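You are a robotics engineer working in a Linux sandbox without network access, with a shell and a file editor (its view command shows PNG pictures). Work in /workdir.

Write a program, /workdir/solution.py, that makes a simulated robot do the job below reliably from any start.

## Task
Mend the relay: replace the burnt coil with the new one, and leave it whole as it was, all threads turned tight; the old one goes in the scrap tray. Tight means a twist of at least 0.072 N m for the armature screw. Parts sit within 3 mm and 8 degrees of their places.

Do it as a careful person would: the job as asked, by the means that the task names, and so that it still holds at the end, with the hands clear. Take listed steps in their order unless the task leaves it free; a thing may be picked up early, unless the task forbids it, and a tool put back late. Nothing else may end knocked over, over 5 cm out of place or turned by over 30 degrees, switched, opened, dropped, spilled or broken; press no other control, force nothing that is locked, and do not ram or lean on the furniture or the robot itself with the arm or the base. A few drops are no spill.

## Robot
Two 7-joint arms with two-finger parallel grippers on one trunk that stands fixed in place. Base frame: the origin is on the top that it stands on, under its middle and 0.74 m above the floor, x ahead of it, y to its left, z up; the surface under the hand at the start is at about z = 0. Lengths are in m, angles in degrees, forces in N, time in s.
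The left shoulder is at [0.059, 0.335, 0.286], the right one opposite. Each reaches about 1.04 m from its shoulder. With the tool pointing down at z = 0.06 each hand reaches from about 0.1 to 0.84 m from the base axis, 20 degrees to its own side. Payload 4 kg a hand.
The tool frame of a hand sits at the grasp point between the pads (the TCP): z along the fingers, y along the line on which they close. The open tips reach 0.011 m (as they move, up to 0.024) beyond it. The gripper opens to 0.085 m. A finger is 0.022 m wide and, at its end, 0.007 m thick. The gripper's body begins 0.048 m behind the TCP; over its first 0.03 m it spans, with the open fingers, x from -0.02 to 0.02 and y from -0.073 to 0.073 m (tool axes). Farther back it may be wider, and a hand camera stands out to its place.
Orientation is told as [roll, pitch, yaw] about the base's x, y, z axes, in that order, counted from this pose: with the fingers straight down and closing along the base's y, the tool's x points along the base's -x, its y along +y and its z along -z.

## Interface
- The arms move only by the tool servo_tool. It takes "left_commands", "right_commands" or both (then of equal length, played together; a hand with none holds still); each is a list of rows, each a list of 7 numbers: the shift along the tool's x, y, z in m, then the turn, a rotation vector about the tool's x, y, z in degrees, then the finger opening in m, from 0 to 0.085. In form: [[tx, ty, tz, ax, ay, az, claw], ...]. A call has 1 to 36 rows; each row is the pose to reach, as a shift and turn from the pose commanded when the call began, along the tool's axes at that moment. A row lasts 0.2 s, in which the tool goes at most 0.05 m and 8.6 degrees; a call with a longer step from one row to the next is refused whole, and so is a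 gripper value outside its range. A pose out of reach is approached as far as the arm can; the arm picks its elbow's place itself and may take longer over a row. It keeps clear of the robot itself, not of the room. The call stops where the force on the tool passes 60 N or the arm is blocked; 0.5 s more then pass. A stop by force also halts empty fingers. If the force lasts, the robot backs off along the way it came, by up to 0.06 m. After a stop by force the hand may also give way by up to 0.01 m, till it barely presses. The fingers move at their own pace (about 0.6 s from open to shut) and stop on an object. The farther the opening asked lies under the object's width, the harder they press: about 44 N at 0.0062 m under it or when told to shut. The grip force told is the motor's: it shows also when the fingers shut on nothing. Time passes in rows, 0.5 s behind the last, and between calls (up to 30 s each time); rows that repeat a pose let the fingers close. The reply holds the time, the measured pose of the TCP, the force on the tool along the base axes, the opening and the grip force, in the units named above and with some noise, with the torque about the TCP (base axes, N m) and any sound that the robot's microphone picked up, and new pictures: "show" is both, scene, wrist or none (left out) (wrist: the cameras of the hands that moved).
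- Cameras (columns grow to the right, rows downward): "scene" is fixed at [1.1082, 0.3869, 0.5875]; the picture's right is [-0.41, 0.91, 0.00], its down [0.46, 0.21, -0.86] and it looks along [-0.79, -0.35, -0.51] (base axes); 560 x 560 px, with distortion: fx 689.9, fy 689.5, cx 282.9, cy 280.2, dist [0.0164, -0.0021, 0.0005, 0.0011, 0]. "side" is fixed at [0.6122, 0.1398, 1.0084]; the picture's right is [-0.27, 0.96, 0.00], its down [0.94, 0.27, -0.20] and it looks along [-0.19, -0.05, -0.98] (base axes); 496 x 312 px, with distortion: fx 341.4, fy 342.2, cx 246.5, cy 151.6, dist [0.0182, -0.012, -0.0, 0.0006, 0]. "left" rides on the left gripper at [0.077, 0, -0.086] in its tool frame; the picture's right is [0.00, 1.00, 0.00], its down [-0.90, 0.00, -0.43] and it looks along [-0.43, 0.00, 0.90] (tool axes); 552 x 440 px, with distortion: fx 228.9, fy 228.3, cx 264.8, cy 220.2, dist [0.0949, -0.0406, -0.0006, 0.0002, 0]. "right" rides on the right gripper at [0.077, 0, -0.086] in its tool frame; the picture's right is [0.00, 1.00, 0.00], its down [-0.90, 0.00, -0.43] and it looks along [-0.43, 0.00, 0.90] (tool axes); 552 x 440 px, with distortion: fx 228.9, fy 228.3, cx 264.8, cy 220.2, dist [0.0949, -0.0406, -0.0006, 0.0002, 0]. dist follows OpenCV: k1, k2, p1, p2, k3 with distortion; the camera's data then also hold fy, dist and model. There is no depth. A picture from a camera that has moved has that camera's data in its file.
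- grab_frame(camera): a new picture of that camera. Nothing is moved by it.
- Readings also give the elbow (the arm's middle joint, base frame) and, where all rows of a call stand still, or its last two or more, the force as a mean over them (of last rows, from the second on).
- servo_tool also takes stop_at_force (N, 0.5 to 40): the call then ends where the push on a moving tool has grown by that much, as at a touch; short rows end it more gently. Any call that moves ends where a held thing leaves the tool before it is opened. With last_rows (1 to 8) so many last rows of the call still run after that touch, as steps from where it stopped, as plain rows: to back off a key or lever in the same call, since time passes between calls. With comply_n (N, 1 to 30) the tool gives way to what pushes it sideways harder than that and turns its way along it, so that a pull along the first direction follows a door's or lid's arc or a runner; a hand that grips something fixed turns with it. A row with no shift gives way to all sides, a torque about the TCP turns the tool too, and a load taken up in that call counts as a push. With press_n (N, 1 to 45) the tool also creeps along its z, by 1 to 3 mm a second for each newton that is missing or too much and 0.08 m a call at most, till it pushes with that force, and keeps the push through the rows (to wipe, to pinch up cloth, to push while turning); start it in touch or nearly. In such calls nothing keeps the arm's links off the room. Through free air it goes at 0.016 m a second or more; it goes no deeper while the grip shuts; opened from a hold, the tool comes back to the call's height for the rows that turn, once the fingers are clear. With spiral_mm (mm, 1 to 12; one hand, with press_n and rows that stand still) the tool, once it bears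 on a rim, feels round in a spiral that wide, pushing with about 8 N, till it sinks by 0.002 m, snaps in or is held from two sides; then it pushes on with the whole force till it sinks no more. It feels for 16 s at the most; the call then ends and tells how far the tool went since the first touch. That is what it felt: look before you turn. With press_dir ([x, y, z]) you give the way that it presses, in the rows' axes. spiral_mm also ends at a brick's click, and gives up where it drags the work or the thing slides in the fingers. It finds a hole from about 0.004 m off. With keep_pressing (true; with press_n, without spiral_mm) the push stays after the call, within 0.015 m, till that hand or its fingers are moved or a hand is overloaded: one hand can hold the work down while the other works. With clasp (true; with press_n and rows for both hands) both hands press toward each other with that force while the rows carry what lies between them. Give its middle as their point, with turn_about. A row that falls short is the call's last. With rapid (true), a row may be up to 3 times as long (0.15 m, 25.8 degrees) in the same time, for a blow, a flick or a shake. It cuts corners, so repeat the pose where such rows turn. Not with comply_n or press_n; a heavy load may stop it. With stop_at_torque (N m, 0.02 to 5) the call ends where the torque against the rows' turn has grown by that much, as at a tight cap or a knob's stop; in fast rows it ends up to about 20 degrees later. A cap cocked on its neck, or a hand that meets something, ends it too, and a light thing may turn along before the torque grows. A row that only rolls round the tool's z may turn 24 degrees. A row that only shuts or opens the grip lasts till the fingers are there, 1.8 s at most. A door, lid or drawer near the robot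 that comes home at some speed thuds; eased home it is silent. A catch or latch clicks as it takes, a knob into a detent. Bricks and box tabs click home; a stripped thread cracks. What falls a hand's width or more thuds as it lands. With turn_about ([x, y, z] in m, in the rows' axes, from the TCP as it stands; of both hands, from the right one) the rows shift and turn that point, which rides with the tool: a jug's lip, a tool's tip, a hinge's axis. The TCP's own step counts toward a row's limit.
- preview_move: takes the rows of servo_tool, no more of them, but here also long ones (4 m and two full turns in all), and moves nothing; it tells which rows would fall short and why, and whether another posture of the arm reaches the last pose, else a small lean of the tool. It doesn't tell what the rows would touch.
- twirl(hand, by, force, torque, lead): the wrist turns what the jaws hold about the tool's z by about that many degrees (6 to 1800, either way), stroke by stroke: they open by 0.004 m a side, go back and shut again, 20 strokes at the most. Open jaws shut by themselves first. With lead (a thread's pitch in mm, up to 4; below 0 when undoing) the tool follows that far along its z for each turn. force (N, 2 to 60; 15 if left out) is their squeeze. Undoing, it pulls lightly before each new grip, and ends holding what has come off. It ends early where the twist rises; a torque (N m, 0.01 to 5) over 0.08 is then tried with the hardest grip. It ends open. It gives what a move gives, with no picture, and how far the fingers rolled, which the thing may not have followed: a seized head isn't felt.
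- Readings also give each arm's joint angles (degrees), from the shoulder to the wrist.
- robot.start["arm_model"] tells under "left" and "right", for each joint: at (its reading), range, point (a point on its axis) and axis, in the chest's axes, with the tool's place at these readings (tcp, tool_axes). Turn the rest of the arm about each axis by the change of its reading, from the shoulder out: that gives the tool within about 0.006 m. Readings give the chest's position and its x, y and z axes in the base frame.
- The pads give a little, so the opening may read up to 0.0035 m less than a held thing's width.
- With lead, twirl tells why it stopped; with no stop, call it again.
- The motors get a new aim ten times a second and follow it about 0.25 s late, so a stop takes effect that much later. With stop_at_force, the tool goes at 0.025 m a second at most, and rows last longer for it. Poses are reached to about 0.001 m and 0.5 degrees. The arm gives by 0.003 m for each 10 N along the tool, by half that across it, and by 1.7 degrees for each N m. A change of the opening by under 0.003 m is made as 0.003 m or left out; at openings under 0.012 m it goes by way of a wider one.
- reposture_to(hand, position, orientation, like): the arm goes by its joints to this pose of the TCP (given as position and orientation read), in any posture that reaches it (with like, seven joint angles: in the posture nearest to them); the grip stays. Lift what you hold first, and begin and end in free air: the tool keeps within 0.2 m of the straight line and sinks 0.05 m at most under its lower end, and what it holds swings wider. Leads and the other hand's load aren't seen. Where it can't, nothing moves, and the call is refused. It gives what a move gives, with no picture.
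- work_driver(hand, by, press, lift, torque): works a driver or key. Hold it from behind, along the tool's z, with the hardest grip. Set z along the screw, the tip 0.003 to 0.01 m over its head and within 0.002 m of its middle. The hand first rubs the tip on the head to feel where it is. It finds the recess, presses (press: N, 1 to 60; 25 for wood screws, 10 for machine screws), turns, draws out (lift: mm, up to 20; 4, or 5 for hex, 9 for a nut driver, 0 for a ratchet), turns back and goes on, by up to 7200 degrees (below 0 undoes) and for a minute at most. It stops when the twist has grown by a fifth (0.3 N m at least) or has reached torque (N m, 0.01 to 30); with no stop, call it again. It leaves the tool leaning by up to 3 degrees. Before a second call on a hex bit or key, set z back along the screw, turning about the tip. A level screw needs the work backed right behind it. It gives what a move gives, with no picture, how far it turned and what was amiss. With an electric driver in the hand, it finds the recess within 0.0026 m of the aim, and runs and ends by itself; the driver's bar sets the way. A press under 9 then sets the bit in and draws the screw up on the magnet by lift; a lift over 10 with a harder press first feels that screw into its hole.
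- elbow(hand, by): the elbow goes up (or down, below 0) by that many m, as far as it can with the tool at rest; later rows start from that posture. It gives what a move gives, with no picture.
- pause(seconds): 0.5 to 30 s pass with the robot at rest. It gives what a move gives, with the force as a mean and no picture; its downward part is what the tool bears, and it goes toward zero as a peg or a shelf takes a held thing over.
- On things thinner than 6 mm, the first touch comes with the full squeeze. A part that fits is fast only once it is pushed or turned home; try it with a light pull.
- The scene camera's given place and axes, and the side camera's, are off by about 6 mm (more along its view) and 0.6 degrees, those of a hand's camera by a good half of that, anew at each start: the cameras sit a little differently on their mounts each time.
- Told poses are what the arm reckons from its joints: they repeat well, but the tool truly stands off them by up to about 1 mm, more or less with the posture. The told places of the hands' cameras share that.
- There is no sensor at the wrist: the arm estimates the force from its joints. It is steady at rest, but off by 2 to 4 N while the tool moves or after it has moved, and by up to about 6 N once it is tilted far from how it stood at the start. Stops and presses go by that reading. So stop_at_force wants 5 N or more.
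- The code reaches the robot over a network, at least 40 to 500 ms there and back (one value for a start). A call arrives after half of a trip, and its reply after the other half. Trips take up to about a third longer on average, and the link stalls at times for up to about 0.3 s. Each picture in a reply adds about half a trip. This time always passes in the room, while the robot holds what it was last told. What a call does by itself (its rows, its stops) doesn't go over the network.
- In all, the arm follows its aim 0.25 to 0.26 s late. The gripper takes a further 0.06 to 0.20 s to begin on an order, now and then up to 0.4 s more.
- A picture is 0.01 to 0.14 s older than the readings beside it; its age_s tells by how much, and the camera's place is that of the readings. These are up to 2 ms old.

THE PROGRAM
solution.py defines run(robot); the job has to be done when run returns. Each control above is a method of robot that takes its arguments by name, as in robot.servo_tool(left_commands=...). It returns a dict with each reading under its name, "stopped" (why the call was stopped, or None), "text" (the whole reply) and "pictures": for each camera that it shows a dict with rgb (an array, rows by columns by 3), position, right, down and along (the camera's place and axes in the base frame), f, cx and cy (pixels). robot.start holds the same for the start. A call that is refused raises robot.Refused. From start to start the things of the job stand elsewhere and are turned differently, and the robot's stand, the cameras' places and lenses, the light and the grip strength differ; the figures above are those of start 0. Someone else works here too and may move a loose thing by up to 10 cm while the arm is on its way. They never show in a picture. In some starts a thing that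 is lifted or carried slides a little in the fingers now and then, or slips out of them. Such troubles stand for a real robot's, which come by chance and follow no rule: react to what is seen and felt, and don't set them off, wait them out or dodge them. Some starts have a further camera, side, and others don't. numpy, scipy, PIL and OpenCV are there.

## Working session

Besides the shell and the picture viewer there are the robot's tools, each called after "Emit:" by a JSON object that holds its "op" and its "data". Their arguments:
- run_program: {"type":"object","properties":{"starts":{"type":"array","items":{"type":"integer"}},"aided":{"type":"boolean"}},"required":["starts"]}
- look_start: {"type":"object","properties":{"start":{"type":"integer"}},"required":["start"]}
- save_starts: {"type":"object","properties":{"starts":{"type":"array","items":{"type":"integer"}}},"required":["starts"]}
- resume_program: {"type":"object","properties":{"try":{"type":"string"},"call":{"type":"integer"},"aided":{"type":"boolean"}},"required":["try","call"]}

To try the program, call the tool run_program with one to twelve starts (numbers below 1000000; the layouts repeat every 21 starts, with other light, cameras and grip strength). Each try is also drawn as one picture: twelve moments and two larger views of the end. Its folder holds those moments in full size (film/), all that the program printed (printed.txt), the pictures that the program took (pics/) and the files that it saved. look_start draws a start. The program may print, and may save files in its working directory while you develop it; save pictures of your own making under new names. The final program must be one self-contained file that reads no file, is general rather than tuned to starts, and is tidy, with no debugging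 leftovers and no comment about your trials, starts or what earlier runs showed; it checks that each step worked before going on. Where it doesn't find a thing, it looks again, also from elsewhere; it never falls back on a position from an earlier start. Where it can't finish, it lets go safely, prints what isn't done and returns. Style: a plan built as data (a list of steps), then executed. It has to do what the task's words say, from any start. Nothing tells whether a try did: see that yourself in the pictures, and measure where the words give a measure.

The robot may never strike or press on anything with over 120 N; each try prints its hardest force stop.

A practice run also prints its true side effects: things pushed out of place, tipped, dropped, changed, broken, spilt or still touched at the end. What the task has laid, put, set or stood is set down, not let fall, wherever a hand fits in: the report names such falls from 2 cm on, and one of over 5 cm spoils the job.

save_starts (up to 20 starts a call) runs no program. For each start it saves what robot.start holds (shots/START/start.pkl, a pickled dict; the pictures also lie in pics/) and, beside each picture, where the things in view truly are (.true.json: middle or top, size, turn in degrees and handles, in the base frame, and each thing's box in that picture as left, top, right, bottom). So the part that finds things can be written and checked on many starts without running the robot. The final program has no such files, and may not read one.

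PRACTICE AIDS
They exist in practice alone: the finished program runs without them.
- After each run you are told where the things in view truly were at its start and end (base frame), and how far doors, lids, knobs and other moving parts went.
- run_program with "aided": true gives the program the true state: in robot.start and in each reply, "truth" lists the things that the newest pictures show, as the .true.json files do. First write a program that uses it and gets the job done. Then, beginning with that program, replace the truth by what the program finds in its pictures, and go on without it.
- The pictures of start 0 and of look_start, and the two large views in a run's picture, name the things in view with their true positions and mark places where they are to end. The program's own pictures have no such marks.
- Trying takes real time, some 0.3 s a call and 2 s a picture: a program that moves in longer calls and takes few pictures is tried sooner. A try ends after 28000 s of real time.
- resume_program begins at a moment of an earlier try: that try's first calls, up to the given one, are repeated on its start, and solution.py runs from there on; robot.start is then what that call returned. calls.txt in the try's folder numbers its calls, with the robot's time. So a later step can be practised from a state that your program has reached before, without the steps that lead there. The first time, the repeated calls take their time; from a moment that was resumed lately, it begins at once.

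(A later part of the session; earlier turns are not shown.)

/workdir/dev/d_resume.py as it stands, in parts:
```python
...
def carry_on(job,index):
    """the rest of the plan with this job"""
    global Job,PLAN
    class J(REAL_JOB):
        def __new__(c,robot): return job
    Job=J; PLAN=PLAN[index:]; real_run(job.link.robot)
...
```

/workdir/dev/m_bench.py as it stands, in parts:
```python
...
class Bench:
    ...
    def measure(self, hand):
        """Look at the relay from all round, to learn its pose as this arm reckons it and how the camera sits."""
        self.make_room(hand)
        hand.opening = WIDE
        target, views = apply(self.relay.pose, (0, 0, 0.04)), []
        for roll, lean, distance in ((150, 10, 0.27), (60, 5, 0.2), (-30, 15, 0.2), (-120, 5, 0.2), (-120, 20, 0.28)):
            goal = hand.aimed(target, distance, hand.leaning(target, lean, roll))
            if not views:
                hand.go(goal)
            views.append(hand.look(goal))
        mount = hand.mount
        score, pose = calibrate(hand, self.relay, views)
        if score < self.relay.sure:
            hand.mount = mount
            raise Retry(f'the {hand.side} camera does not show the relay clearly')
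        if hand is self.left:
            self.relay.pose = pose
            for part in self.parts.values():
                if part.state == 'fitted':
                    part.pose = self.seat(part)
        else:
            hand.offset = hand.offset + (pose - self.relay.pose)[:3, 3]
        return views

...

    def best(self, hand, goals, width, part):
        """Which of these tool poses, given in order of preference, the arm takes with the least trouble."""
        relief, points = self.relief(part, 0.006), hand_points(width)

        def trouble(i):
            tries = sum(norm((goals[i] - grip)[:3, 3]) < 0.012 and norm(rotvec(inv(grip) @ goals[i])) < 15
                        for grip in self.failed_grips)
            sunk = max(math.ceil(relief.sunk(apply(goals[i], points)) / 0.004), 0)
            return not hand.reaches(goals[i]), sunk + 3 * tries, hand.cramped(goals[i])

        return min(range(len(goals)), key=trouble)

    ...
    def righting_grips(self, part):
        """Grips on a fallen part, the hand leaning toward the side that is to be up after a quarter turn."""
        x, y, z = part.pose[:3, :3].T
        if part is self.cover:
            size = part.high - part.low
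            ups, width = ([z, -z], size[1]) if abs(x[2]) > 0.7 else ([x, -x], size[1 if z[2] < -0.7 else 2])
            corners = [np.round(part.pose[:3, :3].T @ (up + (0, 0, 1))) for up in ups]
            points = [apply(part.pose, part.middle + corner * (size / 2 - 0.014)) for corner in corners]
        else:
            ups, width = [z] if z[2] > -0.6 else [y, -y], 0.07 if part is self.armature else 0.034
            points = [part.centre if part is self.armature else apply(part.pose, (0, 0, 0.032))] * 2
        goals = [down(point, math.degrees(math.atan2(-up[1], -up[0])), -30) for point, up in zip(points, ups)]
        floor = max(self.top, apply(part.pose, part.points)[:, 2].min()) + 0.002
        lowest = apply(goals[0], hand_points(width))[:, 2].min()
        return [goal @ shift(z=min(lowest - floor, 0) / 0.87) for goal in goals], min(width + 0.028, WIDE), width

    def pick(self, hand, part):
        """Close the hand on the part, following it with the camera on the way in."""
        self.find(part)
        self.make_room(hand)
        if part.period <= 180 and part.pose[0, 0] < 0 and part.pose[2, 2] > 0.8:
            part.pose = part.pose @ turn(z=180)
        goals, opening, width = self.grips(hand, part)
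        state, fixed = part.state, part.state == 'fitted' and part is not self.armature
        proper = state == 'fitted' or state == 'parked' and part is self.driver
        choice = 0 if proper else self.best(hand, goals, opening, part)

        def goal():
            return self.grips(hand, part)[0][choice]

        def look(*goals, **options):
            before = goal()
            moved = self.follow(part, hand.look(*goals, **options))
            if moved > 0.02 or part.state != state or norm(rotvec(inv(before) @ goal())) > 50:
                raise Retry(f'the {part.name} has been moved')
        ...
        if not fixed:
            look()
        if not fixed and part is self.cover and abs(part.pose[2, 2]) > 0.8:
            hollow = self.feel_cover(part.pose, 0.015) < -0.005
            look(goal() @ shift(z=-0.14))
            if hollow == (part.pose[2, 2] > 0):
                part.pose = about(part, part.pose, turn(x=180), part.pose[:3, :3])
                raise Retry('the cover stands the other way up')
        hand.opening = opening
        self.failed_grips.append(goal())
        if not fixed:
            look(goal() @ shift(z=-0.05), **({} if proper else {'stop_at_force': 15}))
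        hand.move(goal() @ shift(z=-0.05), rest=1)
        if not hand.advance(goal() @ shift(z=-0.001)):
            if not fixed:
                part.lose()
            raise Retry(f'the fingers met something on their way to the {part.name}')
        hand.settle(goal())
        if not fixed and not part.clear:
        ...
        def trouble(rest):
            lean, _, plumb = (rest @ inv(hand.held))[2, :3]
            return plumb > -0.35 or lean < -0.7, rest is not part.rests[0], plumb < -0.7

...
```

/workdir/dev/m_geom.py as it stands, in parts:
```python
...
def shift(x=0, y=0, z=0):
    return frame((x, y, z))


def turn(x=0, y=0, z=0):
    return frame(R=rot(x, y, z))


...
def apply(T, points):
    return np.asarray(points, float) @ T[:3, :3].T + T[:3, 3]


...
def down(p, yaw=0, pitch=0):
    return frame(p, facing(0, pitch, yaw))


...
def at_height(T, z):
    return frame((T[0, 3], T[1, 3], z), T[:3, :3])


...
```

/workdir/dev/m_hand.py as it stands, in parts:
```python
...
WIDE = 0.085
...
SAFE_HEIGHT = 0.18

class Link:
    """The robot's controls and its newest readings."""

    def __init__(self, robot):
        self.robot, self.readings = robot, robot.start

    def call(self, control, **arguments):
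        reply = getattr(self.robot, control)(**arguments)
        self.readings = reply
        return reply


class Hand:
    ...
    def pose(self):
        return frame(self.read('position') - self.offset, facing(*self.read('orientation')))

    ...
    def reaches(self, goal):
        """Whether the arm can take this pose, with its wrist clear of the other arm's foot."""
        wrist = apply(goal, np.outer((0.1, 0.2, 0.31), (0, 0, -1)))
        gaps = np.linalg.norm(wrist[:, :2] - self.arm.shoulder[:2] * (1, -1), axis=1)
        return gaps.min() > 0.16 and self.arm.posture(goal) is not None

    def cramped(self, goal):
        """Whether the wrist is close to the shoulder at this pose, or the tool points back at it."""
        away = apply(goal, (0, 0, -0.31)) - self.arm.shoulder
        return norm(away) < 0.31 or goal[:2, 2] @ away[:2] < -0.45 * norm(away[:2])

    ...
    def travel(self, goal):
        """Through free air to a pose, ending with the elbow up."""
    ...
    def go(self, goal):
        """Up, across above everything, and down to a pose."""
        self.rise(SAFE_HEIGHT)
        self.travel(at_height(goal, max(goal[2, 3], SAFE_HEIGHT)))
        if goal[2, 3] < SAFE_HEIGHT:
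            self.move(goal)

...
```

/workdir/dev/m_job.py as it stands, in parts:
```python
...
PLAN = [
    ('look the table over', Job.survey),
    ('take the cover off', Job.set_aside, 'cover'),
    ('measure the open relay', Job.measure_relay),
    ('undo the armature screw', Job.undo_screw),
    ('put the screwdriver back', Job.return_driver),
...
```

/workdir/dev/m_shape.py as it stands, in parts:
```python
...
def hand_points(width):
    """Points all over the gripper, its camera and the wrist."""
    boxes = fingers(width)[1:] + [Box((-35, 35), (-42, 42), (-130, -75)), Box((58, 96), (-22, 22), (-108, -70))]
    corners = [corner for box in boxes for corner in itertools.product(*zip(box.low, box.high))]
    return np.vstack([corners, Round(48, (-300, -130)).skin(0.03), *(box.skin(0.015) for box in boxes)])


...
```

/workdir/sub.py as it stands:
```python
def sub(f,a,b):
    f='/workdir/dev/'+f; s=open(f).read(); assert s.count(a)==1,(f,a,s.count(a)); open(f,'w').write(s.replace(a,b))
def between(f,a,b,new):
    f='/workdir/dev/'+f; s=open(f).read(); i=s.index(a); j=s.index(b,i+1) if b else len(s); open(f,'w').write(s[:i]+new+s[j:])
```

```bash
cd /workdir && W=200 ./lg 039/3 | sed -n 120,140p; ls runs/039_start5 runs/039_start7; cat runs/039_start1/calls.txt | tail -8 | cut -c1-200; tail -5 runs/039_start5/log.txt 2>/dev/null | cut -c1-200
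```

```text
[265 t652] == drop
[270 t674] match armature fitted 063_pick 0.82 d [1.28 -0.64 0.] err [1.1 -0.8 0.2] yaw 0.4 tilt 0/0
[271 t676] match armature fitted 064_pick 0.87 d [0. 0.32 0.] err [1.1 -0.48 0.2] yaw 0.6 tilt 0/0
[276 t684] match armature fitted 065_pick 0.87 d [-0.25 -0.11 0.] err [0.86 -0.58 0.2] yaw 0.3 tilt 0/0
[281 t695] close left True 0.0221 [0.3, -1.3, 2.6] [0.3, 0.2, 0.4] q [26. 46. -3. 77. 3. 58. 150.]
[282 t698] INHAND relay armature left [7.33 0.25 20.33] belief [6.28 0. 19.32] yaw -180.0 tilt 0 z 0.095
[287 t719] SCREW [0.605, 0.144, 0.158] tilt 64
[288 t720] DROP 0
[289 t722] AT relay armature [0.643, 0.149, 0.007] yaw -61.0 tilt 180
[290 t723] TEXT ['left hand out of reach, approached as far as the arm can: row 3 (row 3: joint 4 at its end (1 is at the shoulder); short by 0.003 m and 0.0 degrees)']
[290 t723] == set_aside
[293 t734] match armature lost 067_find 0.84 d [1.94 0.13 8.] err [2.51 0.77 8.2] yaw -0.2 tilt 180/180
[293 t734] search armature 067_find 0.71 [645.51 149.77 15.2] err [2.51 0.77 8.2] yaw -0.2 tilt 180/180
[296 t766] match armature lost 068_find 0.86 d [-2.58 -0.31 -8.] err [-0.07 0.46 0.2] yaw -0.1 tilt 180/180
[297 t768] TROUBLE Retry a pose is out of the left hand's reach ['set_aside:1521', 'lift:1501', 'pick:1325', 'go:285', 'travel:260']
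[297 t768] == recover
[298 t771] == set_aside
[298 t771] TROUBLE Retry a pose is out of the left hand's reach ['set_aside:1521', 'lift:1501', 'pick:1325', 'go:285', 'travel:260']
[298 t771] == recover
[298 t771] == set_aside
[298 t771] TROUBLE Retry a pose is out of the left hand's reach ['set_aside:1521', 'lift:1501', 'pick:1325', 'go:285', 'travel:260']
runs/039_start5:
S_001_survey.pkl
S_002_survey.pkl
S_003_survey.pkl
S_004_measure.pkl
S_005_measure.pkl
S_006_measure.pkl
S_007_measure.pkl
S_008_measure.pkl
S_009_release.pkl
S_010_measure.pkl
S_011_measure.pkl
S_012_measure.pkl
S_013_measure.pkl
S_014_measure.pkl
S_015_measure.pkl
S_016_measure.pkl
S_017_measure.pkl
S_018_measure.pkl
S_019_measure.pkl
S_020_pick.pkl
S_021_pick.pkl
S_022_pick.pkl
S_023_review_hold.pkl
S_024_gauge_tip.pkl
S_025_gauge_tip.pkl
S_026_gauge_tip.pkl
S_027_gauge_tip.pkl
S_028_strokes.pkl
S_029_strokes.pkl
S_030_strokes.pkl
S_031_strokes.pkl
S_032_strokes.pkl
S_033_strokes.pkl
S_034_strokes.pkl
S_035_gauge_tip.pkl
S_036_gauge_tip.pkl
S_037_gauge_tip.pkl
S_038_gauge_tip.pkl
S_039_strokes.pkl
S_040_strokes.pkl
S_041_gauge_tip.pkl
S_042_gauge_tip.pkl
S_043_gauge_tip.pkl
S_044_gauge_tip.pkl
S_045_strokes.pkl
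S_046_strokes.pkl
S_047_strokes.pkl
S_048_strokes.pkl
S_049_strokes.pkl
S_050_strokes.pkl
S_051_strokes.pkl
S_052_gauge_tip.pkl
S_053_gauge_tip.pkl
S_054_gauge_tip.pkl
S_055_gauge_tip.pkl
S_056_strokes.pkl
S_057_gauge_tip.pkl
S_058_gauge_tip.pkl
S_059_gauge_tip.pkl
S_060_gauge_tip.pkl
S_061_strokes.pkl
S_062_gauge_tip.pkl
S_063_gauge_tip.pkl
S_064_gauge_tip.pkl
S_065_gauge_tip.pkl
S_066_strokes.pkl
S_067_strokes.pkl
S_068_strokes.pkl
S_069_strokes.pkl
S_070_gauge_tip.pkl
S_071_gauge_tip.pkl
S_072_gauge_tip.pkl
S_073_gauge_tip.pkl
S_074_strokes.pkl
S_075_strokes.pkl
S_076_strokes.pkl
S_077_review_hold.pkl
S_078_release.pkl
S_079_pick.pkl
S_080_pick.pkl
S_081_pick.pkl
S_082_review_hold.pkl
log.txt
model.pkl
pics
printed.txt
solution.py
states.pkl

runs/039_start7:
S_001_survey.pkl
S_002_survey.pkl
S_003_survey.pkl
S_004_measure.pkl
S_005_measure.pkl
S_006_measure.pkl
S_007_measure.pkl
S_008_measure.pkl
S_009_release.pkl
S_010_measure.pkl
S_011_measure.pkl
S_012_measure.pkl
S_013_measure.pkl
S_014_measure.pkl
S_015_measure.pkl
S_016_measure.pkl
S_017_measure.pkl
S_018_measure.pkl
S_019_measure.pkl
S_020_pick.pkl
S_021_pick.pkl
S_022_pick.pkl
S_023_review_hold.pkl
S_024_gauge_tip.pkl
S_025_gauge_tip.pkl
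S_026_gauge_tip.pkl
S_027_gauge_tip.pkl
S_028_strokes.pkl
S_029_strokes.pkl
S_030_gauge_tip.pkl
S_031_gauge_tip.pkl
S_032_gauge_tip.pkl
S_033_gauge_tip.pkl
S_034_strokes.pkl
S_035_strokes.pkl
S_036_strokes.pkl
S_037_strokes.pkl
S_038_strokes.pkl
S_039_strokes.pkl
S_040_strokes.pkl
S_041_strokes.pkl
S_042_strokes.pkl
S_043_strokes.pkl
S_044_gauge_tip.pkl
S_045_gauge_tip.pkl
S_046_gauge_tip.pkl
S_047_gauge_tip.pkl
S_048_strokes.pkl
S_049_strokes.pkl
S_050_strokes.pkl
S_051_gauge_tip.pkl
S_052_gauge_tip.pkl
S_053_gauge_tip.pkl
S_054_gauge_tip.pkl
S_055_strokes.pkl
S_056_strokes.pkl
S_057_strokes.pkl
S_058_strokes.pkl
S_059_strokes.pkl
S_060_strokes.pkl
S_061_strokes.pkl
S_062_strokes.pkl
S_063_strokes.pkl
S_064_strokes.pkl
S_065_review_hold.pkl
S_066_release.pkl
S_067_pick.pkl
S_068_pick.pkl
S_069_pick.pkl
S_070_review_hold.pkl
log.txt
model.pkl
pics
printed.txt
solution.py
states.pkl
24 118.4 s servo_tool
25 120.5 s reposture_to
26 121.8 s servo_tool
27 142.5 s reposture_to
28 143.6 s servo_tool
29 144.9 s servo_tool
30 146.6 s servo_tool
31 149.1 s servo_tool
[328 t800]  match armature fitted 079_pick 0.82 d [ 1.07 -0.43  0.  ] err [ 0.87 -0.2   0.06] yaw -0.1 tilt 0/0
[329 t802]  match armature fitted 080_pick 0.86 d [0.06 0.04 0.  ] err [ 0.93 -0.16  0.06] yaw -0.2 tilt 0/0
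[335 t811]  match armature fitted 081_pick 0.88 d [-0.09  0.5   0.  ] err [0.84 0.33 0.06] yaw 0.1 tilt 0/0
[337 t815]  close left True 0.022 [-0.6, -1.8, 1.6] [-0.1, -0.1, -0.6] q [ 23.  38.  -3.  93.   3.  49. 153.]
[338 t818] INHAND relay armature left [ 6.93  0.07 18.99] belief [ 5.69  0.   18.73] yaw 179.0 tilt 0 z 0.096
```

```bash
cd /workdir && cat sub.py mk mkx dev/d_resume.py && cat dev/m_parts.py dev/m_find.py
```

```text
def sub(f,a,b):
    f='/workdir/dev/'+f; s=open(f).read(); assert s.count(a)==1,(f,a,s.count(a)); open(f,'w').write(s.replace(a,b))
def between(f,a,b,new):
    f='/workdir/dev/'+f; s=open(f).read(); i=s.index(a); j=s.index(b,i+1) if b else len(s); open(f,'w').write(s[:i]+new+s[j:])
#!/bin/bash
# mk [dev]: build solution.py
cd /workdir; cat dev/m_{geom,hand,shape,view,parts,find,bench,job}.py > solution.py
[ -n "$1" ] && cat "${@/#/dev/}" >> solution.py
python -m py_compile solution.py && wc -l solution.py; python -m pyflakes solution.py 2>/dev/null | grep -v "redefinition"
python dev/smoke.py
#!/usr/bin/env python
# mkx RUN/START CALL|vVIEW script.py : solution.py that resumes with the state of that moment; script defines go(job)
import sys,pickle,base64,glob,os,subprocess,zlib
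r,at,script=sys.argv[1:4]; d='/workdir/runs/'+r.replace('/','_start'); src=os.environ.get('FROM',r); sd='/workdir/runs/'+src.replace('/','_start')
model=pickle.load(open(sd+'/model.pkl' if os.path.exists(sd+'/model.pkl') else f"/workdir/shots/{r.split('/')[1]}/start.pkl",'rb')); model={k:model[k] for k in('arm_model','chest position')}
if at[0]=='v':
    hands={}
    for f in sorted(glob.glob(d+'/S_*.pkl'))[:int(at[1:])]:
        v=pickle.load(open(f,'rb')); hands[v['side']]=dict(mount=v['mount'],offset=v['offset'],part=v['part'],held=v['held'])
    st=dict(parts=v['state'],hands=hands,job={})
else:
    f=open(d+'/states.pkl','rb')
    while True:
        n,st=pickle.load(f)
        if n>=int(at): break
ov=[pickle.load(open(f,'rb')) for f in sorted(glob.glob(sd+'/S_*_survey.pkl'))[:3]]
blob=base64.b64encode(zlib.compress(pickle.dumps((model,st,[(o['pic'],o['last']) for o in ov])))).decode()
subprocess.run(['./mk','d_log.py'])
open('/workdir/solution.py','a').write(f"\nBLOB='{blob}'\n"+open('/workdir/dev/d_resume.py').read()+open('/workdir/dev/'+script).read())
import base64,zlib
def restore(robot):
    model,st,ov=pickle.loads(zlib.decompress(base64.b64decode(BLOB)))
    pic=dict(position=[0,0,0],right=[1,0,0],down=[0,1,0],along=[0,0,1])
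    class R:
        start=dict(robot.start,**model,pictures=dict(left=pic,right=pic)); Refused=robot.Refused
        def __getattr__(s,k): return getattr(robot,k)
    j=REAL_JOB(R()); vars(j).update(st['job'])
    for k,(a,b) in st['parts'].items(): j.parts[k].state,j.parts[k].pose=a,b
    for k,h in st['hands'].items(): vars(getattr(j,k)).update(h,part=h['part'] and j.parts[h['part']])
    now=j.link.readings
    for p,last in ov:
        j.link.readings=last; j.overviews.append(View(dict(p,rgb=cv2.imdecode(p['rgb'],1)),j.left))
    j.link.readings=now
    return j
REAL_JOB,real_run=Job,run
def carry_on(job,index):
    """the rest of the plan with this job"""
    global Job,PLAN
    class J(REAL_JOB):
        def __new__(c,robot): return job
    Job=J; PLAN=PLAN[index:]; real_run(job.link.robot)
def run(robot):
    job=restore(robot); go(job); print('calls',D.calls,'time',D.t)


# ---------------------------------------------------------------- the parts (mm)

NO_RIMS = (False, False)
PADS = [box for s in (-1, 1) for box in (Box((9.8, 9.8), sorted((s * 44.65, s * 50)), (-28.4, 8.5)),
                                         Box((-9.6, -9.6), (s * 42, s * 42), (-28.4, 8.5)),
                                         Box((-9.6, 9.8), (s * 42, s * 42), (8.5, 8.5)))]
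BASE = [Box((-80, 80), (-55.1, 55.1), (6.8, 6.8), 'pale'), Box((-47, 47), (-31.2, 31.2), (6.8, 25.7), 'dark'),
        Box((-40.3, 40.3), (-24.5, 24.5), (25.7, 30.7))]
TOP = [Box((-33.9, 37), (-11.1, 11.1), (80, 80)), Box((-4.6, 20.4), (-11, 11), (80, 90), 'red')]
INSIDE = [Round(17, (32, 74), at=(6, 0)), Box((-35, -15), (-13, 13), (30, 77)), Box((30, 37), (-10, 10), (30, 76))]
BLADE = [Round((3, 1.2), (-6, 0), 'dark', rims=(False, True)), Round(3, (-15.4, -6), 'dark', rims=NO_RIMS),
         Round(2.8, (-101, -15.4), rims=(False, True))]
HANDLE = [Round((13.3, 11), (-106, -101.5), 'red', rims=(False, True)),
          Round((12.7, 13.3), (-127, -106), 'red', rims=(True, False)),
          Round((16.5, 12.7), (-160, -127), 'dark', rims=NO_RIMS),
          Round(16.5, (-187.7, -160), 'dark', rims=(True, False)),
          Round((13, 16.5), (-202, -187.7), 'red', rims=(True, False))]
ARMATURE = [Box((-41, 29), (-11.1, 11.1), (2.9, 2.9), 'pale'), Box((-12.6, 12), (-11.2, 11.2), (2.9, 12.6), 'red'),
            Box((12, 28.9), (4.75, 9.25), (3, 3)), Box((12, 28.9), (-9.25, -4.75), (3, 3)),
            Underside((-41, 29), (-11.1, 11.1), (0, 0), 'steel'), Underside((-34, -32), (-1, 1), (0, 0), 'dark')]
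SCREW = [Round(2, (0, 9), rims=(True, False)), Round(3.9, (9, 11.8)), Round((3.9, 2.6), (11.8, 13), rims=NO_RIMS)]
STRIP = [Box((-41, 29), (-11, 11), (0, 2))]
COVER = [Box((-43.7, 43.7), (-27.5, 27.5), (0, 70.5), 'clear')]
TABS = [Box((-14, 14), (-14, 14), (0, 7))]
TRAY = [box for s in (-1, 1) for box in (Box((-65.5, 65.5), sorted((s * 46, s * 50.8)), (0, 29.2), 'red'),
                                         Box(sorted((s * 60.7, s * 65.5)), (-50.8, 50.8), (0, 29.2), 'red'))]

SEATS = {'cover': shift(z=0.025), 'armature': shift(0.008, 0, 0.077),
         'burnt coil': shift(0.006, 0, 0.032), 'new coil': shift(0.006, 0, 0.032)}


def coil_shape(colour):
    return [Box((-17.8, 17.8), (-17.8, 17.8), (7.8, 12.3), 'dark'), Round(16.2, (14, 40.2), colour),
            Round(17.8, (40.2, 41.8), 'dark'), Round(4.6, (7.78, 41.82))]


def make_parts():
    def coil(name, colour):
        return Part(name, coil_shape(colour), TABS, (colour, (0, 0, 26), 26), 90, twin=shift(z=0.054) @ turn(x=180),
                    rests=(STILL, shift(z=0.0178) @ turn(y=90), shift(z=0.0418) @ turn(y=180)))

    parts = [Part('relay', BASE + TOP, INSIDE, ('red', (8, 0, 88), 28)),
             Part('cover', COVER, period=180, faint=0.15, sure=0.5,
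                  rests=(STILL, shift(z=0.0437) @ turn(y=90), shift(z=0.0275) @ turn(x=90))),
             Part('armature', ARMATURE, STRIP, ('red', (0, 0, 9), 24), sure=0.55, twin=flat(-0.012, 0, 0, 180),
                  rests=(STILL, shift(z=0.0112) @ turn(x=90), shift(z=0.0112) @ turn(x=-90),
                         shift(z=0.0126) @ turn(x=180))),
             Part('screw', SCREW, (), ('steel', (0, 0, 8), 8), sure=0.65,
                  rests=(shift(z=0.0015) @ turn(y=76), shift(z=0.013) @ turn(y=180))),
             coil('burnt coil', 'brown'),
             coil('new coil', 'yellow'),
             Part('driver', BLADE + HANDLE, (), ('red', (0, 0, -114), 26),
                  rests=(shift(z=0.0115) @ turn(y=93.3) @ shift(z=0.102),)),
             Part('tray', TRAY, (), ('red', (0, 0, 15), 115), 180)]
    return {part.name: part for part in parts}


# ---------------------------------------------------------------- finding things

def best_of(fits):
    return max(fits, key=lambda fit: fit[0], default=(0, None))


def about(part, pose, change, axes=np.eye(3)):
    """The pose after a change that is given in these axes, about the part's middle."""
    pivot = frame(apply(pose, part.middle), axes)
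    return pivot @ change @ inv(pivot) @ pose


def lean_of(pose):
    """The rotation vector that brings the pose's most upright axis to plumb."""
    axis = pose[:3, abs(pose[2, :3]).argmax()]
    return np.degrees(np.cross(axis * np.sign(axis[2]), (0, 0, 1)))


def pixel_size(view, point):
    return max(apply(inv(view.pose), point)[2], 0.05) / view.focal[0]


def ranked(part, view, poses, span, others=(), axes=np.eye(3)[:2]):
    """Each pose, shifted by up to span to where it looks most like the part, with that likeness; best first."""
    found = []
    for pose in poses:
        shifts = grid(span, 2.5 * pixel_size(view, apply(pose, part.middle)), axes)
        scores = view.likeness(part, pose, shifts, others)
        found.append((scores.max(), frame(shifts[scores.argmax()]) @ pose))
    return sorted(found, key=lambda item: -item[0])


def refine(part, view, pose, freedom, others=(), axes=np.eye(3)):
    """The pose fitted to the edges, free by so much along and about the axes, and its likeness."""
    def place(x):
        return about(part, pose, nudge(x), axes)

    pose = place(fit_edges([(view, part.solids, place, [(part.unseen, pose), *others])], freedom, faint=max(part.faint, 0.3)))
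    return view.likeness(part, pose, others=others)[0], pose


def turn_step(part, view, point):
    return min(15.0, math.degrees(5 * pixel_size(view, point) / norm(part.high - part.low) * 2))


def guesses(part, rest, view, top, near, radius):
    """Poses in this rest, turned every way, that put the part's mark on a patch of its colour.

    The clear cover is tried all over the bare table, and the armature's blank underside on all that is grey.
    """
    blank = isinstance(part.solids[-1], Underside) and rest[2, 2] < -0.9
    mark = apply(rest, part.middle if part.clear or blank else part.mark)
    if part.clear or blank:
        tint, step, around = ('steel', 0.018, 0) if blank else ('green', 0.06, 0.03)
        points = vec(*near[:2], top + mark[2] * (1 + blank)) + grid(min(radius, 0.36), step)
        points = points[view.sees(points)]
        points = points[view.tints[tint][view.cells(points, grid(around, 0.03))].mean(0) > 0.4]
        points[:, 2] = top + mark[2]
    else:
        found = [(view.on_level([pixel], top + mark[2])[0], area) for pixel, area in view.blobs(part.colour)]
        points = [p for p, area in found if 0.3 < math.sqrt(area) * pixel_size(view, p) / part.patch < 1.7]
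    period = part.period if abs(rest[2, 2]) > 0.99 or part.clear else 360
    return [flat(*point, yaw) @ frame(-mark) @ rest for point in points if norm(point[:2] - near[:2]) < radius
            for yaw in np.arange(0, period, turn_step(part, view, point))]


def calibrate(hand, relay, views):
    """Find how the hand's camera sits on its mount from views of the relay; gives the relay's pose too."""
    pose, rows = relay.pose.copy(), []
    seen = np.concatenate([ranked(relay, view, [pose], 0.024)[0][1][:2, 3] for view in views])
    for R in (view.pose[:3, :3] for view in views):
        rows.append(np.c_[np.eye(2), np.outer(R[:2, 2], R[2, :2] / R[2, 2]) - R[:2, :2]])
    pose[0, 3], pose[1, 3], right, lower = np.linalg.lstsq(np.vstack(rows), seen, rcond=None)[0]
    hand.mount = hand.mount @ shift(right, lower)

    def through(view, x):
        return view.pose @ inv(nudge(x[6:])) @ inv(view.pose)

    for reaches, pads in (((7, 6, 5, 4, 3), []), ((4, 3, 2, 2), []), ((3, 3, 2, 1.5, 1.5), views[::2])):
        sightings = [(v, relay.solids, lambda x, v=v: through(v, x) @ pose @ nudge(x), [(relay.unseen, pose)])
                     for v in views]
        sightings += [(v, PADS, lambda x, v=v: through(v, x) @ v.tool, None) for v in pads]
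        x = fit_edges(sightings, [0.005, 0.005, 0.0015, 0, 0, 2] + [0.004] * 3 + [0.5] * 3, reaches)
        pose, hand.mount = pose @ nudge(x), hand.mount @ nudge(x[6:])
    return min(view.likeness(relay, pose)[0] for view in views), pose


def in_fingers(part, view, held):
    """The part's pose in the tool's frame, changed only if it has clearly slid or pivoted between the pads."""
    axes = view.tool[:3, :3]
    step = turn_step(part, view, view.tool[:3, 3])
    poses = [view.tool @ turn(y=a) @ held for a in np.arange(-round(35 / step), round(35 / step) + 1) * step]
    starts = [view.tool @ held] + [pose for _, pose in ranked(part, view, poses, 0.014, axes=axes.T[::2])[:3]]
    fits = [refine(part, view, pose, (0.003, 0.0005, 0.003, 0.5, 4, 0.5), axes=axes) for pose in starts]
    score, pose = best_of(fits)
    if score > max(view.likeness(part, starts[0])[0] + 0.13, part.sure):
        return inv(view.tool) @ pose
    return held


def pinched(part, held, round_side):
    """The part's pose in the tool's frame once the pads have centred and squared it."""
    normal = held[1, :3] * ((1, 1, 0) if round_side else abs(held[1, :3]) == abs(held[1, :3]).max())
    R = rot(*np.degrees(np.cross(held[:3, :3] @ normal / norm(normal), (0, 1, 0)))) @ held[:3, :3]
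    return frame(apply(held, part.middle) * (1, 0, 1) - R @ part.middle, R)


def driver_in_hand(tip):
    """The pose in the tool's frame of a driver that is held from behind and has its tip here."""
    return frame(tip, rot(*np.degrees([-tip[1], tip[0], 0]) / tip[2]) @ rot(0, 0, -90))


def locate_tip(sightings, tip):
    """How surely and where a driver's tip shows, from pairs of a view and the pose of the hand that holds it."""
    shaft, end = (BLADE[:2] + [Round(2.8, (back, -15.4), rims=(False, True))] for back in (-55, -20))
    shifts, found = grid(0.02, 0.001, np.eye(3)), []
    shifts = shifts[(abs(shifts) < (0.0055, 0.0025, 1)).all(1)]
    for start in tip * (1, 0, 1) + grid(0.04, 0.01, np.eye(3)[:1]):
        scores = np.mean([view.likeness(Part('shaft', shaft), tool @ driver_in_hand(start), shifts @ tool[:3, :3].T)
                          for view, tool in sightings], 0)
        scores -= 0.06 * np.tanh(np.linalg.norm(start + shifts - tip, axis=1) / 0.006)
        found.append((scores.max(), start + shifts[scores.argmax()]))
    score, tip = best_of(found)
    x = fit_edges([(view, end, lambda x, tool=tool: frame(x[3:]) @ tool @ driver_in_hand(tip + x[:3]), None)
                   for view, tool in sightings], [0.002] * 3 + [0.0007] * 3, (3, 2, 1.5, 1.5))
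    return score, tip + x[:3]


def tab_contrast(view, side):
    """How clearly a row of three tabs shows under the edge of a coil's foot that faces along the side's x."""
    across, height = np.meshgrid(np.linspace(-0.0095, 0.0095, 39), np.linspace(0.001, 0.005, 9))
    points = np.stack([np.full_like(across, 0.015), across, height], -1)
    profile = sample(view.soft, view.project(apply(side, points))).mean(0)
    u = across[0] / 0.0124
    terms = np.c_[np.cos(2 * np.pi * u), np.ones_like(u), u, u * u]
    return norm(np.linalg.lstsq(terms, profile, rcond=None)[0][0])


def section(view, point, span, axes=np.eye(3)[:2]):
    """The picture as it falls on a plane through a point (a level one, unless axes are given), in steps of 0.1 mm."""
    offsets = grid(span, 0.0001, axes)
    side = round(math.sqrt(len(offsets)))
    return sample(view.soft.mean(2), view.project(point + offsets).reshape(side, side, 2))[..., 0]


def best_match(view, near, span, model, mask, axes=np.eye(3)[:2]):
    """How well a model of a section shows within span of a point, and where."""
    picture = section(view, near, span + 0.0001 * (len(model) // 2), axes)
    scores = cv2.matchTemplate(picture, np.float32(model), cv2.TM_CCOEFF_NORMED, mask=np.float32(mask))
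    scores = np.nan_to_num(scores, nan=0, posinf=0)
    return scores.max(), near + grid(span, 0.0001, axes)[scores.argmax()]


def head_from_above(view, near, model):
    """How well the screw's head, of which a section is given, shows on the level of a point near it, and where."""
    disc = np.linalg.norm(grid(0.0045, 0.0001), axis=1).reshape(model.shape) < 0.0045
    return best_match(view, near, 0.006, model, disc)


def hole_from_above(view, near):
    """How well an empty hole shows in a bright plate on the level of a point near it, and where."""
    radius = np.linalg.norm(grid(0.0055, 0.0001), axis=1).reshape(111, 111)
    return best_match(view, near, 0.002, ramp(radius, 0.0017, 0.003), radius < 0.0055)


def upright_axes(view, point):
    """The axes of the upright plane through a point that faces the camera."""
    across = np.cross((0, 0, 1), point - view.pose[:3, 3])
    return np.array([across / norm(across), (0, 0, 1)])


def head_from_side(view, near):
    """How well the dark flank of an upright screw's head shows near a point, and where the head's top is."""
    way = view.pose[:3, 3] - near
    slope = way[2] / norm(way[:2])
    u, v = np.meshgrid(*[np.linspace(-8, 8, 161)] * 2)
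    drop = -v - slope * np.sqrt(np.maximum(3.8 ** 2 - u * u, 0))
    flank = np.float32((abs(u) < 3.8) & (drop > 0.7) & (drop < 4))
    blurred = cv2.GaussianBlur(flank, None, 8)
    mask = (blurred > 0.01) & (np.hypot(u, v / slope) > 2.8) & ((abs(u) > 2.6) | (drop < 3.5))
    return best_match(view, near, 0.005, -blurred, mask, upright_axes(view, near))
```

View /workdir/runs/039_start1/film.png

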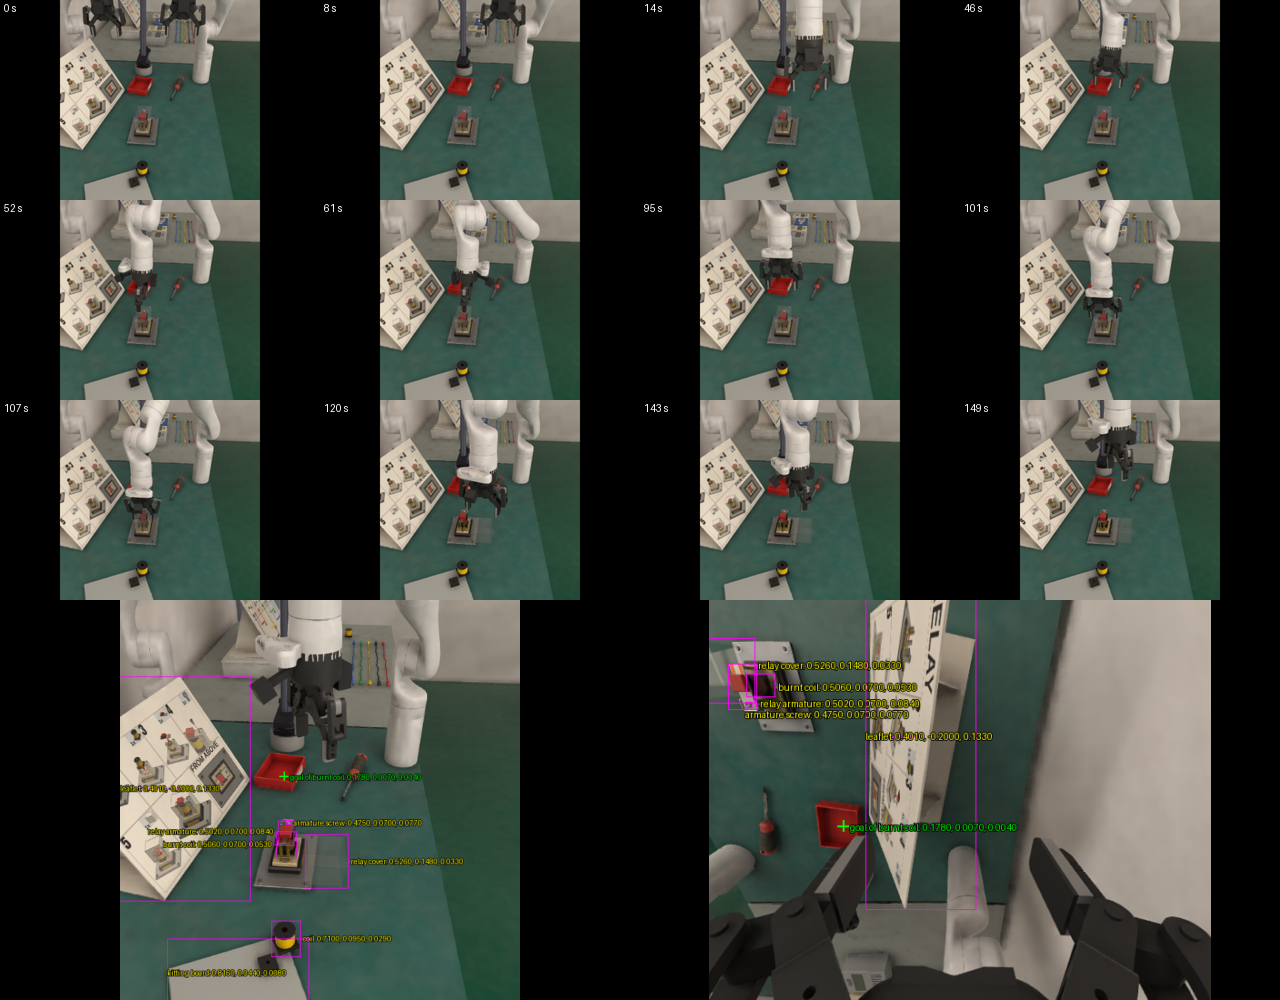

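```bash
cd /workdir && cat > /tmp/e1.py <<'EOF'
from sub import *
sub('m_bench.py','''    def best(self, hand, goals, width, part):
        """Which of these tool poses, given in order of preference, the arm takes with the least trouble."""
        relief, points = self.relief(part, 0.006), hand_points(width)
''','''    def best(self, hand, goals, width, part, approach=0, liked=math.inf):
        """Which of these tool poses, given in order of preference, the arm takes with the least trouble.

        The hand is to come from so far back along its axis. Poses behind the liked ones are for need only.
        """
        relief, points = self.relief(part, 0.006), hand_points(width)
''')
sub('m_bench.py','''            return not hand.reaches(goals[i]), sunk + 3 * tries, hand.cramped(goals[i])
''','''            way = [goals[i], above_all(goals[i] @ shift(z=-approach))] if approach else [goals[i]]
            return not all(map(hand.reaches, way)), sunk + 3 * tries, i >= liked, hand.cramped(goals[i])
''')
sub('m_hand.py','''class Link:''','''def above_all(pose):
    return at_height(pose, max(pose[2, 3], SAFE_HEIGHT))


class Link:''')
sub('m_hand.py','''        self.travel(at_height(goal, max(goal[2, 3], SAFE_HEIGHT)))''','''        self.travel(above_all(goal))''')
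between('m_bench.py','''        """Grips on a fallen part, the hand leaning''','''        x, y, z = part.pose''','''        """Grips on a fallen part, the hand leaning toward the side that is to be up after a quarter turn.

        The last two are plumb, and only serve to take it to where there is more room.
        """
''')
between('m_bench.py','''        goals = [down(point, math.degrees(math.atan2(-up[1]''','''    def pick(''','''        yaws = [math.degrees(math.atan2(-up[1], -up[0])) for up in ups]
        goals = [down(point, yaw, -30) for point, yaw in zip(points, yaws)]
        goals += [down(np.mean(points, 0), yaws[0] + roll) for roll in (0, 180)]
        floor = max(self.top, apply(part.pose, part.points)[:, 2].min()) + 0.002
        depths = [max(floor - apply(goal, hand_points(width))[:, 2].min(), 0) for goal in goals]
        goals = [goal @ shift(z=depth / goal[2, 2]) for goal, depth in zip(goals, depths)]
        return goals, min(width + 0.028, WIDE), width

''')
sub('m_bench.py','''        choice = 0 if proper else self.best(hand, goals, opening, part)
''','''        fallen = part.pose[2, 2] < 0.8 and part not in (self.driver, self.screw)
        choice = 0 if proper else self.best(hand, goals, opening, part, 0.14, len(goals) - 2 * fallen)
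''')
sub('m_bench.py','''        hand.opening = WIDE
        hand.go(goal() @ shift(z=-0.14))
''','''        hand.opening = WIDE
        self.failed_grips.append(goal())
        hand.go(goal() @ shift(z=-0.14))
''')
sub('m_bench.py','''        hand.opening = opening
        self.failed_grips.append(goal())
''','''        hand.opening, self.failed_grips[-1] = opening, goal()
''')
EOF
./py /tmp/e1.py && cat > dev/x_on.py <<'EOF'

def go(job):
    global MOST_SETBACKS
    MOST_SETBACKS=6
    keep=[s for s in PLAN if s[0] in KEEP]
    PLAN[:]=keep; carry_on(job,0)
EOF
cat > dev/x_on1.py <<'EOF'

KEEP=('take the cover off','take the hands clear')
EOF
cat > dev/x_on2.py <<'EOF'

KEEP=('take the armature off','put the armature on','take the hands clear')
EOF
cat dev/x_on.py >> dev/x_on1.py; cat dev/x_on.py >> dev/x_on2.py; ./mkx 039/1 30 x_on1.py
```

```text
2181 solution.py
smoke ok
```

Emit:
{"op": "resume_program", "data": {"try": "039_start1", "call": 30, "aided": true}}

```text
start 1: the program ran to its end; ended at 234 s after 20 calls; force stops 0; side effects: none; picture: runs/040_start1/film.png
truly, at the start (base frame, m): coil middle [0.71, 0.095, 0.029], turned 120.0 degrees; relay armature middle [0.502, 0.07, 0.084], turned 180.0 degrees; armature screw middle [0.475, 0.07, 0.077], turned 180.0 degrees; relay cover middle [0.5, 0.07, 0.06], turned 180.0 degrees; burnt coil middle [0.506, 0.07, 0.053], turned 180.0 degrees; scrap tray top [0.178, 0.007, 0.004], turned 171.0 degrees; leaflet middle [0.401, -0.2, 0.133], turned 170.0 degrees; scrap tray middle [0.178, 0.007, 0.015], turned 171.0 degrees; cross screwdriver middle [0.188, 0.196, 0.015], turned -14.0 degrees
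truly, at the end (base frame, m): coil middle [0.71, 0.095, 0.029], turned 120.0 degrees; relay armature middle [0.502, 0.07, 0.084], turned 180.0 degrees; armature screw middle [0.475, 0.07, 0.077], turned 180.0 degrees; relay cover middle [0.617, 0.265, 0.028], turned -179.0 degrees; burnt coil middle [0.506, 0.07, 0.053], turned 180.0 degrees; scrap tray top [0.178, 0.007, 0.004], turned 171.0 degrees; leaflet middle [0.401, -0.2, 0.133], turned 170.0 degrees
The relay is mended.
calls 20 time 233.5
calls 20 time 233.5
```

```bash
cd /workdir && W=190 ./lg 040/1 | tail -30; ./mkx 039/3 297 x_on2.py
```

```text
[0 t0] AT coil [0.71, 0.095, 0.029] yaw 120.0 tilt 0
[0 t0] AT relay armature [0.502, 0.07, 0.084] yaw 180.0 tilt 0
[0 t0] AT relay cover [0.526, 0.148, 0.033] yaw -173.0 tilt 97
[0 t0] AT burnt coil [0.506, 0.07, 0.053] yaw 180.0 tilt 0
[0 t0] AT kitting board [0.816, 0.044, 0.008] yaw -155.0 tilt 0
[0 t0] AT leaflet [0.401, -0.2, 0.133] yaw 170.0 tilt 0
[0 t0] AT cross screwdriver [0.188, 0.196, 0.015] yaw -14.0 tilt 0
[0 t0] AT scrap tray [0.178, 0.007, 0.015] yaw 171.0 tilt 0
[0 t0] == set_aside
[2 t155] match cover loose 004_pick 0.55 d [0.19 6.87 0.] err [0.1 4.26 -5.92] yaw -0.2 tilt 90/97
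[3 t161] match cover loose 005_pick 0.38 d [3.37 -0.26 0.] err [3.46 3.99 -5.92] yaw 6.6 tilt 90/97
[3 t161] match cover loose 005_pick 0.31 d [-0.46 0.09 0.] err [57.15 19.03 1.83] yaw -81.6 tilt 0/97
[3 t161] match cover loose 005_pick 0.28 d [2.96 -9.12 0.] err [41.33 14.42 10.28] yaw -80.1 tilt 90/97
[3 t161] match cover loose 005_pick 0.31 d [-1.11 -0.24 0.] err [81.11 20.46 -5.92] yaw -82.4 tilt 90/97
[3 t161] search cover 005_pick 0.31 [583.15 167.03 34.83] err [57.15 19.03 1.83] yaw -81.6 tilt 0/97
[9 t202] close left True 0.0707 [-2.1, 7.4, 6.8] [0.5, -0.1, 13.1] q [21. 44. 1. 95. -0. 41. 147.]
[10 t205] INHAND relay cover left [3.3 -8.42 3.48] belief [0.18 0. 11.46] yaw -171.0 tilt 103 z 0.042
[10 t205] spot cover [620. 234.64 27.08] 180
[15 t218] lower cover 2.1 [621.1 269.8] q [-4. 52. -17. 80. 17. 50. 161.] err [4.04 9.66 -8.87] yaw 5.5 tilt 91/107
[16 t219] AT relay cover [0.618, 0.261, 0.031] yaw 180.0 tilt 96
[17 t221] MOVED relay cover [0.617, 0.265, 0.028] yaw -179.0 tilt 90
[18 t223] match cover parked 006_release 0.65 d [-3.46 -7.62 0.] err [-0.46 -2.73 -0.92] yaw -0.6 tilt 90/90
[18 t223] == clear_hands
[20 t234] END {'coil': ([0.71, 0.095, 0.029], 120.0, 0), 'relay armature': ([0.502, 0.07, 0.084], 180.0, 0), 'armature screw': ([0.475, 0.07, 0.077], 180.0, 0), 'relay cover': ([0.617, 0.265
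2181 solution.py
smoke ok
```

Emit:
{"op": "resume_program", "data": {"try": "039_start3", "call": 297, "aided": true}}

```text
start 3: the program ran to its end; ended at 1136 s after 80 calls; force stops 0; side effects: none; picture: runs/041_start3/film.png
truly, at the start (base frame, m): coil middle [0.825, 0.22, 0.029], turned -122.0 degrees; relay armature middle [0.552, 0.07, 0.084], turned 180.0 degrees; armature screw middle [0.525, 0.07, 0.077], turned 180.0 degrees; relay cover middle [0.55, 0.07, 0.06], turned 180.0 degrees; burnt coil middle [0.556, 0.07, 0.053], turned 180.0 degrees; scrap tray top [0.28, -0.044, 0.004], turned 174.0 degrees; leaflet middle [0.654, -0.182, 0.133], turned -161.0 degrees; scrap tray middle [0.28, -0.044, 0.015], turned 174.0 degrees; cross screwdriver middle [0.243, 0.083, 0.015], turned -11.0 degrees
truly, at the end (base frame, m): coil middle [0.825, 0.22, 0.029], turned -122.0 degrees; relay armature middle [0.611, 0.151, 0.007], turned -100.0 degrees; armature screw middle [0.67, 0.114, 0.004], turned 25.0 degrees; relay cover middle [0.621, 0.27, 0.036], turned 179.0 degrees; burnt coil middle [0.556, 0.069, 0.053], turned -179.0 degrees; scrap tray top [0.28, -0.044, 0.004], turned 174.0 degrees; kitting board middle [0.789, 0.126, 0.008], turned -156.0 degrees; cross screwdriver middle [0.243, 0.083, 0.015], turned -11.0 degrees; scrap tray middle [0.28, -0.044, 0.015], turned 174.0 degrees; leaflet middle [0.654, -0.182, 0.133], turned -161.0 degrees
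Not done: take the armature off; put the armature on; take the hands clear
calls 80 time 1135.6
calls 80 time 1135.6
```

```bash
cd /workdir && W=170 ./lg 041/3 | grep -v "== " | tail -n +9 | head -70
```

```text
[1 t776] AT cross screwdriver [0.243, 0.083, 0.015] yaw -11.0 tilt 0
[3 t777] match armature loose 004_pick 0.85 d [-1.06 6.99 8.] err [1.87 1.45 8.2] yaw 0.7 tilt 180/180
[4 t783] match armature loose 005_pick 0.89 d [-2.11 -2. -8.] err [-0.24 -0.56 0.2] yaw 0.6 tilt 180/180
[6 t789] MOVED relay armature [0.62, 0.178, 0.007] yaw -86.0 tilt 179
[9 t792] MOVED relay armature [0.621, 0.174, 0.007] yaw -87.0 tilt 179
[10 t793] match armature loose 006_pick 0.46 d [-7.2 -11.42 7.53] err [11.56 -29.97 7.73] yaw 6.8 tilt 177/179
[10 t793] match armature loose 006_pick 0.83 d [-7.78 -0.77 0.] err [-7.29 0.5 5.1] yaw -0.5 tilt 90/179
[10 t793] match armature loose 006_pick 0.82 d [0. -0. 0.] err [-0.48 0.43 0.2] yaw 0.1 tilt 180/179
[10 t793] search armature 006_pick 0.71 [613.71 173.5 12.1] err [-7.29 0.5 5.1] yaw -0.5 tilt 90/179
[10 t793] TROUBLE Retry the armature has been moved ['set_aside:1536', 'lift:1516', 'pick:1360', 'look:1337']
[11 t825] MOVED relay armature [0.611, 0.151, 0.007] yaw -100.0 tilt 180
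[15 t836] match armature loose 007_pick 0.21 d [-13.71 -9.93 8.] err [-11. 12.58 13.1] yaw -0.1 tilt 90/180
[15 t836] match armature loose 007_pick 0.77 d [12.06 -2.7 0.37] err [6.48 -2.31 5.47] yaw -0.0 tilt 86/180
[15 t836] match armature loose 007_pick 0.72 d [0.36 3.96 5.75] err [-2.35 1.26 11.7] yaw 8.9 tilt 90/180
[15 t836] match armature loose 007_pick 0.83 d [-0.02 0.01 0.] err [-0.39 -0.33 0.2] yaw 0.2 tilt 180/180
[15 t836] search armature 007_pick 0.70 [610.61 150.67 7.2] err [-0.39 -0.33 0.2] yaw 0.2 tilt 180/180
[15 t836] TROUBLE Retry the armature has been moved ['set_aside:1536', 'lift:1516', 'pick:1343', 'look:1337']
[19 t872] match armature loose 008_pick 0.83 d [3.05 0.47 8.] err [2.66 0.14 8.2] yaw -0.5 tilt 180/180
[20 t878] match armature loose 009_pick 0.87 d [-2.92 -0.51 -8.] err [-0.27 -0.37 0.2] yaw -0.3 tilt 180/180
[22 t884] TROUBLE Retry the fingers met something on their way to the armature ['set_aside:1536', 'lift:1516', 'pick:1357']
[26 t889] match armature lost 010_find 0.33 d [-66.96 -12.78 -69.] err [-111.92 -88.32 8.2] yaw -90.0 tilt 0/180
[26 t889] match armature lost 010_find 0.28 d [-0.03 0.33 0.] err [13.58 -9.44 5.1] yaw -8.2 tilt 90/180
[26 t889] match armature lost 010_find 0.79 d [0.01 -0.01 0.] err [0.22 -0.5 0.2] yaw -0.7 tilt 180/180
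[26 t889] search armature 010_find 0.67 [611.22 150.5 7.2] err [0.22 -0.5 0.2] yaw -0.7 tilt 180/180
[29 t922] match armature lost 011_find 0.85 d [2.44 -1.12 8.] err [2.66 -1.62 8.2] yaw -0.2 tilt 180/180
[33 t934] match armature loose 012_pick 0.81 d [-3.18 1.43 -8.] err [-0.53 -0.19 0.2] yaw -0.9 tilt 180/180
[34 t940] match armature loose 013_pick 0.89 d [0.68 -0.13 0.] err [0.16 -0.31 0.2] yaw -0.2 tilt 180/180
[36 t946] TROUBLE Retry the fingers met something on their way to the armature ['set_aside:1536', 'lift:1516', 'pick:1357']
[40 t959] match armature lost 014_find 0.33 d [3.61 -0.83 8.] err [16.6 -12.26 13.1] yaw -9.5 tilt 90/180
[40 t959] match armature lost 014_find 0.79 d [-0.02 -0. 0.] err [0.35 -0.87 0.2] yaw -0.4 tilt 180/180
[40 t959] search armature 014_find 0.67 [611.35 150.13 7.2] err [0.35 -0.87 0.2] yaw -0.4 tilt 180/180
[43 t990] match armature lost 015_find 0.85 d [2.06 -1.18 8.] err [2.41 -2.05 8.2] yaw -0.0 tilt 180/180
[47 t997] match armature loose 016_pick 0.81 d [0.61 2.47 0.] err [3.02 0.42 8.2] yaw -0.2 tilt 180/180
[48 t1003] match armature loose 017_pick 0.87 d [-3.17 -0.58 -8.] err [-0.15 -0.16 0.2] yaw 0.0 tilt 180/180
[50 t1008] TROUBLE Retry the fingers met something on their way to the armature ['set_aside:1536', 'lift:1516', 'pick:1357']
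[54 t1014] match armature lost 018_find 0.33 d [0.75 -0.19 0.] err [12.61 -12.72 5.1] yaw -9.4 tilt 90/180
[54 t1014] match armature lost 018_find 0.79 d [0. -0.02 0.] err [0.34 -0.87 0.2] yaw -0.5 tilt 180/180
[54 t1014] search armature 018_find 0.67 [611.34 150.13 7.2] err [0.34 -0.87 0.2] yaw -0.5 tilt 180/180
[57 t1045] match armature lost 019_find 0.86 d [-0.24 0.65 0.] err [0.1 -0.22 0.2] yaw -0.2 tilt 180/180
[61 t1056] match armature loose 020_pick 0.83 d [-1.99 1.59 8.] err [-1.89 1.37 8.2] yaw -0.5 tilt 180/180
[62 t1062] match armature loose 021_pick 0.87 d [2.4 -1.94 -8.] err [0.51 -0.57 0.2] yaw -0.2 tilt 180/180
[64 t1067] TROUBLE Retry the fingers met something on their way to the armature ['set_aside:1536', 'lift:1516', 'pick:1357']
[68 t1080] match armature lost 022_find 0.50 d [-49.98 -0.06 -73.] err [-95.56 -75.84 4.2] yaw 88.1 tilt 14/180
[68 t1080] match armature lost 022_find 0.30 d [3.17 -0.86 8.] err [16.84 -11.23 13.1] yaw -9.3 tilt 90/180
[68 t1080] match armature lost 022_find 0.79 d [0.01 -0.01 0.] err [0.11 -0.72 0.2] yaw -0.7 tilt 180/180
[68 t1080] search armature 022_find 0.67 [611.11 150.28 7.2] err [0.11 -0.72 0.2] yaw -0.7 tilt 180/180
[71 t1112] match armature lost 023_find 0.85 d [-0. 0.74 0.] err [0.11 0.02 0.2] yaw -0.2 tilt 180/180
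[75 t1122] match armature loose 024_pick 0.81 d [-8.82 3.08 8.] err [-8.71 3.1 8.2] yaw -0.1 tilt 180/180
[76 t1128] match armature loose 025_pick 0.82 d [9.05 -3.84 -8.] err [0.33 -0.74 0.2] yaw 0.2 tilt 180/180
[78 t1132] TROUBLE Retry the fingers met something on their way to the armature ['set_aside:1536', 'lift:1516', 'pick:1357']
[80 t1136] END {'coil': ([0.825, 0.22, 0.029], -122.0, 0), 'relay armature': ([0.611, 0.151, 0.007], -100.0, 180), 'armature screw': ([0.67, 0.114, 0.004], 25.0, 74), 're
```

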